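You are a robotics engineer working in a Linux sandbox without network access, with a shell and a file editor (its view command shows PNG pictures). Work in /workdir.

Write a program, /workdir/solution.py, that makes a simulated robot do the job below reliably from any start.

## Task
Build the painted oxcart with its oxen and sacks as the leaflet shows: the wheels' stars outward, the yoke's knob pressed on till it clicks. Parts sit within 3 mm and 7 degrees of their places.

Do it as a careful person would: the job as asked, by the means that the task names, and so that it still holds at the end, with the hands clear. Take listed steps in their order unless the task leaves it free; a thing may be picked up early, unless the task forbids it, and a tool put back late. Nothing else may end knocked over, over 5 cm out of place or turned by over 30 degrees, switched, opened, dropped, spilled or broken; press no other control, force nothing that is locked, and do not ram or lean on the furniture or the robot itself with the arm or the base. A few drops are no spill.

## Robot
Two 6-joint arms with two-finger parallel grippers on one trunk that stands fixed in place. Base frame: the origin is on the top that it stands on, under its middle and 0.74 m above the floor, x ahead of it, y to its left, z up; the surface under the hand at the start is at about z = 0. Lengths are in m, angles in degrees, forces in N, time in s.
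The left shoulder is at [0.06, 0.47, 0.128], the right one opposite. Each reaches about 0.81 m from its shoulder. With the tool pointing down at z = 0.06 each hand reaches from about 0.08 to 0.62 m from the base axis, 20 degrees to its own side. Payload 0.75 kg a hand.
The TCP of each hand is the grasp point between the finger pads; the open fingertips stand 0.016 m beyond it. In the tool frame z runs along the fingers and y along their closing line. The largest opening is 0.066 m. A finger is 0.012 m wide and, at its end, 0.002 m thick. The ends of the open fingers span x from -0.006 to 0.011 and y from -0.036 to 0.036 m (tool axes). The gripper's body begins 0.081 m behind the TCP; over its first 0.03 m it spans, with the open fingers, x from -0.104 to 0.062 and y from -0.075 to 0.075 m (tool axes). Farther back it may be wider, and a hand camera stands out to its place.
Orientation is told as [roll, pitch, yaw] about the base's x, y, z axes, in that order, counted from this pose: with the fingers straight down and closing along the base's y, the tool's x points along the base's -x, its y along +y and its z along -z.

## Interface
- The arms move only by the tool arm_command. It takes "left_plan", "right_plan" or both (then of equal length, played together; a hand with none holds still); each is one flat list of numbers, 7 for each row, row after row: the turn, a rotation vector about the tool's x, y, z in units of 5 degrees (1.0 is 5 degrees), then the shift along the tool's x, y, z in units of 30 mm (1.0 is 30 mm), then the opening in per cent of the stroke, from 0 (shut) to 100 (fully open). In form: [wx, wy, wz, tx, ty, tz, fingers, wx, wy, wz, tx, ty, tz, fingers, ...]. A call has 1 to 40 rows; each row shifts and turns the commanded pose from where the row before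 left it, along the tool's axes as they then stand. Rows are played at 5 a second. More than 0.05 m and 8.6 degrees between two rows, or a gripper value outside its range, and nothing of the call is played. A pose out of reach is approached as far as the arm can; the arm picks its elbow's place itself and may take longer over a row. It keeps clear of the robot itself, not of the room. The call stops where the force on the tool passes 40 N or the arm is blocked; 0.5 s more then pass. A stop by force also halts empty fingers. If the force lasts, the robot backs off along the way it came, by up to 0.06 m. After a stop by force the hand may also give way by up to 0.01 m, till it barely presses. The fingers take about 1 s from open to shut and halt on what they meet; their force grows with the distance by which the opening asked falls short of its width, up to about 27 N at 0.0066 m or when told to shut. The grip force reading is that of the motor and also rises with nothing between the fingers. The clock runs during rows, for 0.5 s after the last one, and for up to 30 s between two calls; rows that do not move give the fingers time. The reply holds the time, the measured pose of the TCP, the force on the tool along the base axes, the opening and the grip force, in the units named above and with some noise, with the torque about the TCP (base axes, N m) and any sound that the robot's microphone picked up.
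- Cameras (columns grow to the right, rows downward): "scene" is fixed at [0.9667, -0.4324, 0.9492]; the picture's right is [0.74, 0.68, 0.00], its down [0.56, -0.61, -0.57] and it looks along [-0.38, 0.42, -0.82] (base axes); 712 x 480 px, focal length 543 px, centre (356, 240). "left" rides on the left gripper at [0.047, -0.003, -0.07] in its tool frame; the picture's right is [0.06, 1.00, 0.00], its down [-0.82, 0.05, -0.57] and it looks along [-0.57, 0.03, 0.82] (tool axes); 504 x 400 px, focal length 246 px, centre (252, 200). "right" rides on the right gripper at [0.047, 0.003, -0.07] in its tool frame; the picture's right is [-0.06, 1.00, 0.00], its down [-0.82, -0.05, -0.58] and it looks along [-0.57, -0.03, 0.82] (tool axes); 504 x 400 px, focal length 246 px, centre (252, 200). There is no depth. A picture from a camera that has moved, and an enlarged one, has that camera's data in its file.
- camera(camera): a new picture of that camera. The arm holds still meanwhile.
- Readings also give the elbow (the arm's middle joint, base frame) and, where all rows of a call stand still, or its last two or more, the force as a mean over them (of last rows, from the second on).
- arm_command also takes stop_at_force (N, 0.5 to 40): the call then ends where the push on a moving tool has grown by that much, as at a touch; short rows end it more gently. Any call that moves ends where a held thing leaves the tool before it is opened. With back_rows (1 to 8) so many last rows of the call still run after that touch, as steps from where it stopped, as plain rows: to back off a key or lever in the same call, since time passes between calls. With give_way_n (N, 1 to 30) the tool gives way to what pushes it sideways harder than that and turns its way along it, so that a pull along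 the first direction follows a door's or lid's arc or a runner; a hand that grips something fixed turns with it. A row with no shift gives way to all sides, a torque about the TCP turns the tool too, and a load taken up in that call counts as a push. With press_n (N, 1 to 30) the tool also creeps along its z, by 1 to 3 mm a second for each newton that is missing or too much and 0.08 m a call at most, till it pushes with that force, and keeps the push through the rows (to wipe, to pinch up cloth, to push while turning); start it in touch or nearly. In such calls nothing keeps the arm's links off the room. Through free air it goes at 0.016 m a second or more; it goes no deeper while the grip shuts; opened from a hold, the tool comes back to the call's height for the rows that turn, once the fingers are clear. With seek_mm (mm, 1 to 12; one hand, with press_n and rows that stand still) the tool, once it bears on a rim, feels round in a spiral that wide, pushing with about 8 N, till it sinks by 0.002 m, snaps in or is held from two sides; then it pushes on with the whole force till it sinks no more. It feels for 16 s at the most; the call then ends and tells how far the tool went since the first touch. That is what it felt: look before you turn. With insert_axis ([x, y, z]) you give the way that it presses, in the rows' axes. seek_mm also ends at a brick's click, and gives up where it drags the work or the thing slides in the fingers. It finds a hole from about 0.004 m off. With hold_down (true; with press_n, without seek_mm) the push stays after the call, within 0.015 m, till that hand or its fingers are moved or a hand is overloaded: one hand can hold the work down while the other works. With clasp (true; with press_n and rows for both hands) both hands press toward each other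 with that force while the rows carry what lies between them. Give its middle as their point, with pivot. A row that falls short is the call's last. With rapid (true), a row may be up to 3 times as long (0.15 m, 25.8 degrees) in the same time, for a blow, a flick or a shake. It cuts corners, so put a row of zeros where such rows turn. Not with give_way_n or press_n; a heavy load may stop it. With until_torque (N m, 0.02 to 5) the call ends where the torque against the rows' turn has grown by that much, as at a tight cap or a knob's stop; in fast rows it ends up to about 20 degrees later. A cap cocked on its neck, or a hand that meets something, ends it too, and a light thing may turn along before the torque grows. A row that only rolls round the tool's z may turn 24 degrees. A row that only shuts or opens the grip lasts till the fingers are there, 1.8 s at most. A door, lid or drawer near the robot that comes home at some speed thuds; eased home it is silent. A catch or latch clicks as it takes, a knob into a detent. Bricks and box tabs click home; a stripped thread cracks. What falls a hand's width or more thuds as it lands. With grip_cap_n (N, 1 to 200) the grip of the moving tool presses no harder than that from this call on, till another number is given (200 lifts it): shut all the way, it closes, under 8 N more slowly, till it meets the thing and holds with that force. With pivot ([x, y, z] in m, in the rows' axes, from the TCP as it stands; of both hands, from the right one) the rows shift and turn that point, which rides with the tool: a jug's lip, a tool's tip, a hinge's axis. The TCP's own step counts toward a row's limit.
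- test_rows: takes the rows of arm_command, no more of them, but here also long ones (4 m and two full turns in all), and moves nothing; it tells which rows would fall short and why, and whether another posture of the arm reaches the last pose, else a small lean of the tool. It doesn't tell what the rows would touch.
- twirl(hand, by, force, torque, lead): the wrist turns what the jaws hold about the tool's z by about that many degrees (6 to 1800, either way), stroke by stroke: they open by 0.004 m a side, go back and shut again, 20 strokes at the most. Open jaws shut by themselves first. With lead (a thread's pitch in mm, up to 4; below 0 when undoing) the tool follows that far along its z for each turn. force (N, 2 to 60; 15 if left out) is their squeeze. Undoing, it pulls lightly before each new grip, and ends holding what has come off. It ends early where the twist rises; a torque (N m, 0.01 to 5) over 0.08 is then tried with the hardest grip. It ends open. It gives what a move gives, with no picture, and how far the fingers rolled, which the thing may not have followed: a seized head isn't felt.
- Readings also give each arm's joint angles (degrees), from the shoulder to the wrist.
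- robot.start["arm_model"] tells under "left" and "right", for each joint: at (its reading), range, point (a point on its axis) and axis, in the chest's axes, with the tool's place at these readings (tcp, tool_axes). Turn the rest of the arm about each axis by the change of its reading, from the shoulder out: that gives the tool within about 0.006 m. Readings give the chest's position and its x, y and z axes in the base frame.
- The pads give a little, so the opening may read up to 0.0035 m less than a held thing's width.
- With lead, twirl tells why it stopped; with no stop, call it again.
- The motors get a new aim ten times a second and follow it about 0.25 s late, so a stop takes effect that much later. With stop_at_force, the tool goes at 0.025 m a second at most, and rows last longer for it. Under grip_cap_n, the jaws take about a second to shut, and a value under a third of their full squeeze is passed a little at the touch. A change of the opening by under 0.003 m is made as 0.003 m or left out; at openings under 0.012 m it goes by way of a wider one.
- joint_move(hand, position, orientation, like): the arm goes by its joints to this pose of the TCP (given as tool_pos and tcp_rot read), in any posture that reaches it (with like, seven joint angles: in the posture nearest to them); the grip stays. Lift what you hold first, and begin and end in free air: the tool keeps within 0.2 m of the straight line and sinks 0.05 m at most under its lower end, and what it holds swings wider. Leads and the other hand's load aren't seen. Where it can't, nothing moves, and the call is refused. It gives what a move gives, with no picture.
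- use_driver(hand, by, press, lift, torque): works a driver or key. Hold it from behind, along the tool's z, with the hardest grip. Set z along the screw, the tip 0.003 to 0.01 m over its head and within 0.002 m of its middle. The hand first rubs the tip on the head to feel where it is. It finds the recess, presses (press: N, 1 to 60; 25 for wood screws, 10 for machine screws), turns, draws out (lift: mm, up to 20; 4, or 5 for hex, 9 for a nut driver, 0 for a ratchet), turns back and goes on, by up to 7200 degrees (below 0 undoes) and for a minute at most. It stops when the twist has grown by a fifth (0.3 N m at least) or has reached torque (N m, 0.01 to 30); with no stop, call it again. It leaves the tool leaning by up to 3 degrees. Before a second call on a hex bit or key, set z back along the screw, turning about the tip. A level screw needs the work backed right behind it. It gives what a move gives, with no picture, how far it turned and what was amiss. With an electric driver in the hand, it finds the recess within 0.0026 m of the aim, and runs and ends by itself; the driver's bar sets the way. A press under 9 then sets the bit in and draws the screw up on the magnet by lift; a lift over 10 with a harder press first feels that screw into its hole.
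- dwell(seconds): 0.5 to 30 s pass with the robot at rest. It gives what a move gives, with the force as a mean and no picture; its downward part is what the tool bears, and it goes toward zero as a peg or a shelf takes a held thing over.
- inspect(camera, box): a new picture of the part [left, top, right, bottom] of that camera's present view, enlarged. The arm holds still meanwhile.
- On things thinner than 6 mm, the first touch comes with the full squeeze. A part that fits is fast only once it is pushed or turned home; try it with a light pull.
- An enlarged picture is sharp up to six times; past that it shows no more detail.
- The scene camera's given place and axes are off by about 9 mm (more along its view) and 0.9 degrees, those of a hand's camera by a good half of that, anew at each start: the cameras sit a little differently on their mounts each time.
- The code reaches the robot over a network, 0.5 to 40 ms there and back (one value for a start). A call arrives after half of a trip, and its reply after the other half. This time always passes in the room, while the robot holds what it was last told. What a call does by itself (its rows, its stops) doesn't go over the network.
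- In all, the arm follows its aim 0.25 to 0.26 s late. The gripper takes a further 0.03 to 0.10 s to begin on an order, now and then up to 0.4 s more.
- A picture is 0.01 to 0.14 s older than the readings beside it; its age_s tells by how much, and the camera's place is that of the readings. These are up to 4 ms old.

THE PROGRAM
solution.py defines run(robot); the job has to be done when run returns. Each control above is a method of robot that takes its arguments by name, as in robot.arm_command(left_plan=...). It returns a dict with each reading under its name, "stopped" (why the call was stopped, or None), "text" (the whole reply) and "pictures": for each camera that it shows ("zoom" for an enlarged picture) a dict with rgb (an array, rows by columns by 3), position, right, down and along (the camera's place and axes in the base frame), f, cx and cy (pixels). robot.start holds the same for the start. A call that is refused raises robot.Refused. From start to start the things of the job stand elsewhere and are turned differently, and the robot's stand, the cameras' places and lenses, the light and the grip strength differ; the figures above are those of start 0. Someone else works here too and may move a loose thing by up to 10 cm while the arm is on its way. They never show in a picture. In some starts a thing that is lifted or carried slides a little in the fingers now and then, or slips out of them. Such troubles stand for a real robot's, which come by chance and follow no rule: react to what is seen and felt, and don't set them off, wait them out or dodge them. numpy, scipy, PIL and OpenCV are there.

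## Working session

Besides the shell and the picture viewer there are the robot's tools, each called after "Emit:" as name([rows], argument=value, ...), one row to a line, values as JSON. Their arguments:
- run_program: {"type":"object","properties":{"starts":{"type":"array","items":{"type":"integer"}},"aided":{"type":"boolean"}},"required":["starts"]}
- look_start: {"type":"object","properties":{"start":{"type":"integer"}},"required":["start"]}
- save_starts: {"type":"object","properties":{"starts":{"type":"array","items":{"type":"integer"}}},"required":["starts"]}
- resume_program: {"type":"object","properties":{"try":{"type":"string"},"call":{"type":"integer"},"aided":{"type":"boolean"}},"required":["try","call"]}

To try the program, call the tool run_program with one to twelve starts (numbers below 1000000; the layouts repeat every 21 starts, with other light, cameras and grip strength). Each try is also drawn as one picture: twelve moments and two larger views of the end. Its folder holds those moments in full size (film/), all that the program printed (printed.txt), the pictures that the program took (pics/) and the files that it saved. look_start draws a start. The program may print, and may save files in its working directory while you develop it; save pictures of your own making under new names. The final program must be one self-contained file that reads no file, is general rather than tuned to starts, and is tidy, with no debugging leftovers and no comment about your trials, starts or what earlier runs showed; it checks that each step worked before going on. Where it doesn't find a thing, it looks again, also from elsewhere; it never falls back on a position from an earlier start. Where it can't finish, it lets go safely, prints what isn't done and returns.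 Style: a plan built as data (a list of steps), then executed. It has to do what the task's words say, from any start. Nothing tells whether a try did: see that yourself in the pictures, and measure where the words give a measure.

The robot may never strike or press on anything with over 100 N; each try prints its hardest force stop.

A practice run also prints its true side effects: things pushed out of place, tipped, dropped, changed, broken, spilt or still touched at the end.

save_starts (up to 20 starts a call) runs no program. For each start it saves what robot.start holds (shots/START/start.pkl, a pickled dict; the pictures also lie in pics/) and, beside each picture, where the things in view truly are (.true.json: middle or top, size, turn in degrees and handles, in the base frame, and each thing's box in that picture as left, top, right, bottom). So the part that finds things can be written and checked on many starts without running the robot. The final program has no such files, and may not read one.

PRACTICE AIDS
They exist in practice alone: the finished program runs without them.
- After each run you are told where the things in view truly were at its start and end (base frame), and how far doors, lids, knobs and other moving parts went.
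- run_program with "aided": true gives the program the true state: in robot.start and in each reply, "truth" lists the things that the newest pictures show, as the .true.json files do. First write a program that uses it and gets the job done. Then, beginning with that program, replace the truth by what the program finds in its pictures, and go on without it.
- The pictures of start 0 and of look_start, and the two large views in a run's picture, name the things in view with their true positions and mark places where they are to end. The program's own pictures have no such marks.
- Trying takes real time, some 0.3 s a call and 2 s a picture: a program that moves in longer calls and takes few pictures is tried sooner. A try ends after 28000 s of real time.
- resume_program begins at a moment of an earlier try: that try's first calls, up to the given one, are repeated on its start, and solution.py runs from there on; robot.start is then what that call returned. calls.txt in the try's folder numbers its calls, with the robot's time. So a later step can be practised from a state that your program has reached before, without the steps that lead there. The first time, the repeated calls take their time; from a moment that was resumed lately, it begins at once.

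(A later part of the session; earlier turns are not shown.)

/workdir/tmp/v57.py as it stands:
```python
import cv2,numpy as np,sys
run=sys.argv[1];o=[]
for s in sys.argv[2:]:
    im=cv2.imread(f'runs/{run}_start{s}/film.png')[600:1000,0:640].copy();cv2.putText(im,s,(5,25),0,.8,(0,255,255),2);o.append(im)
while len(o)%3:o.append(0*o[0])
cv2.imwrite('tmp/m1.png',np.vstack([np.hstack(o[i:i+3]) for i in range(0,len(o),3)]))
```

```bash
cd /workdir && timeout 40 ./py tmp/v57.py 061 191 192 193 194 195 196 197 198 199 200 202 210
```

```text
(no output)
```

View /workdir/tmp/m1.png

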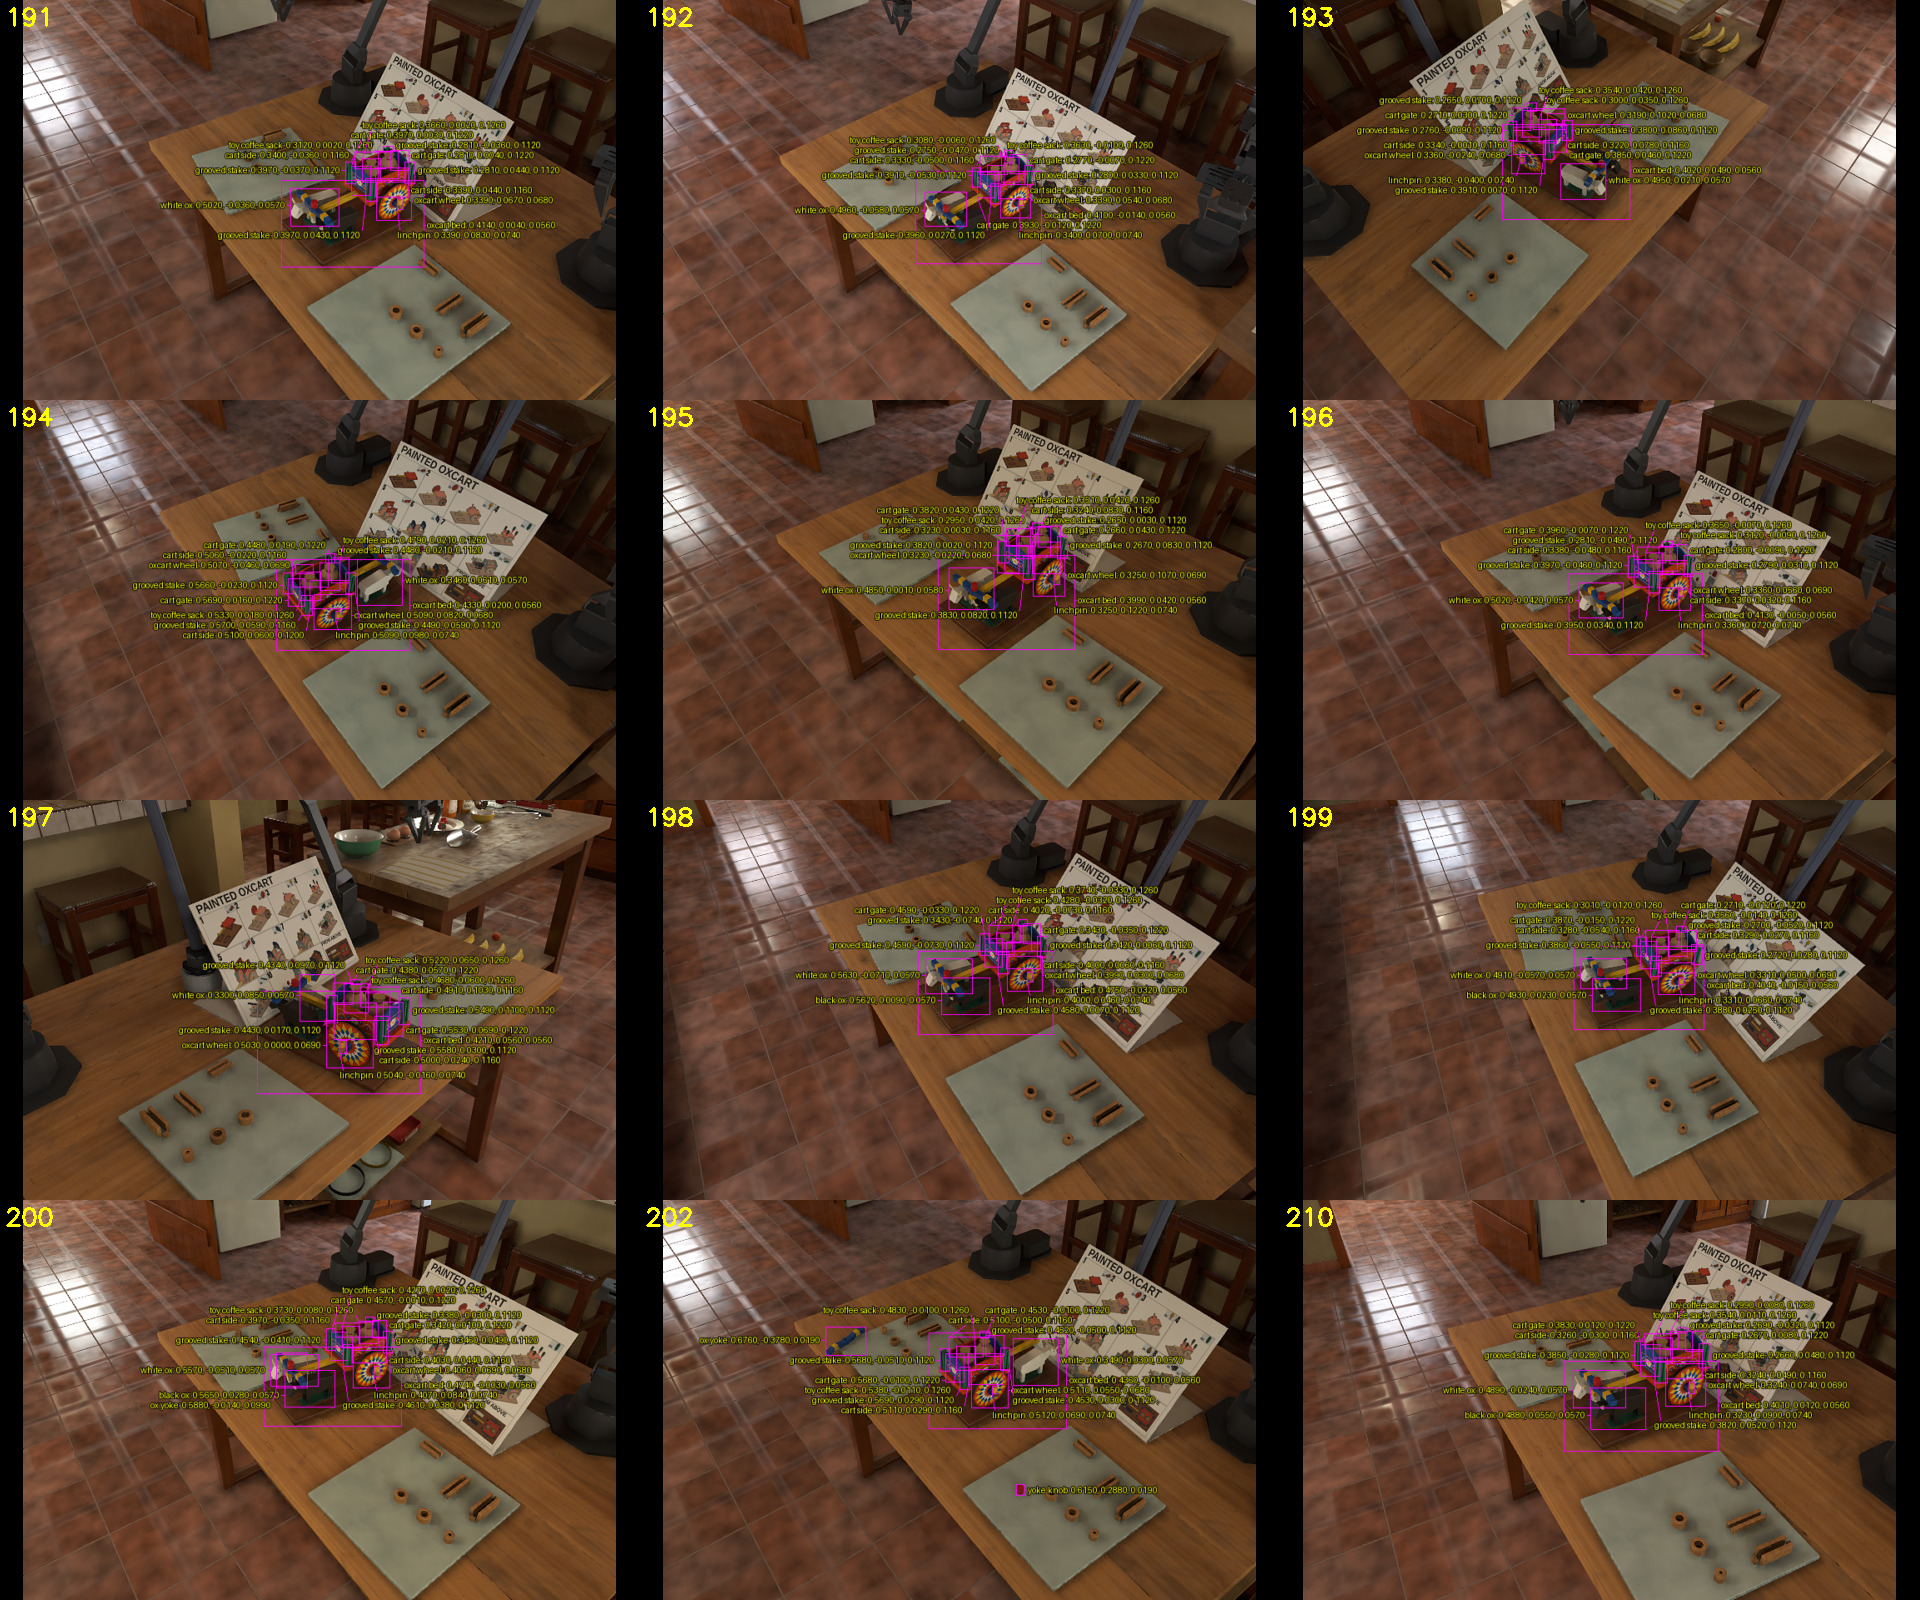

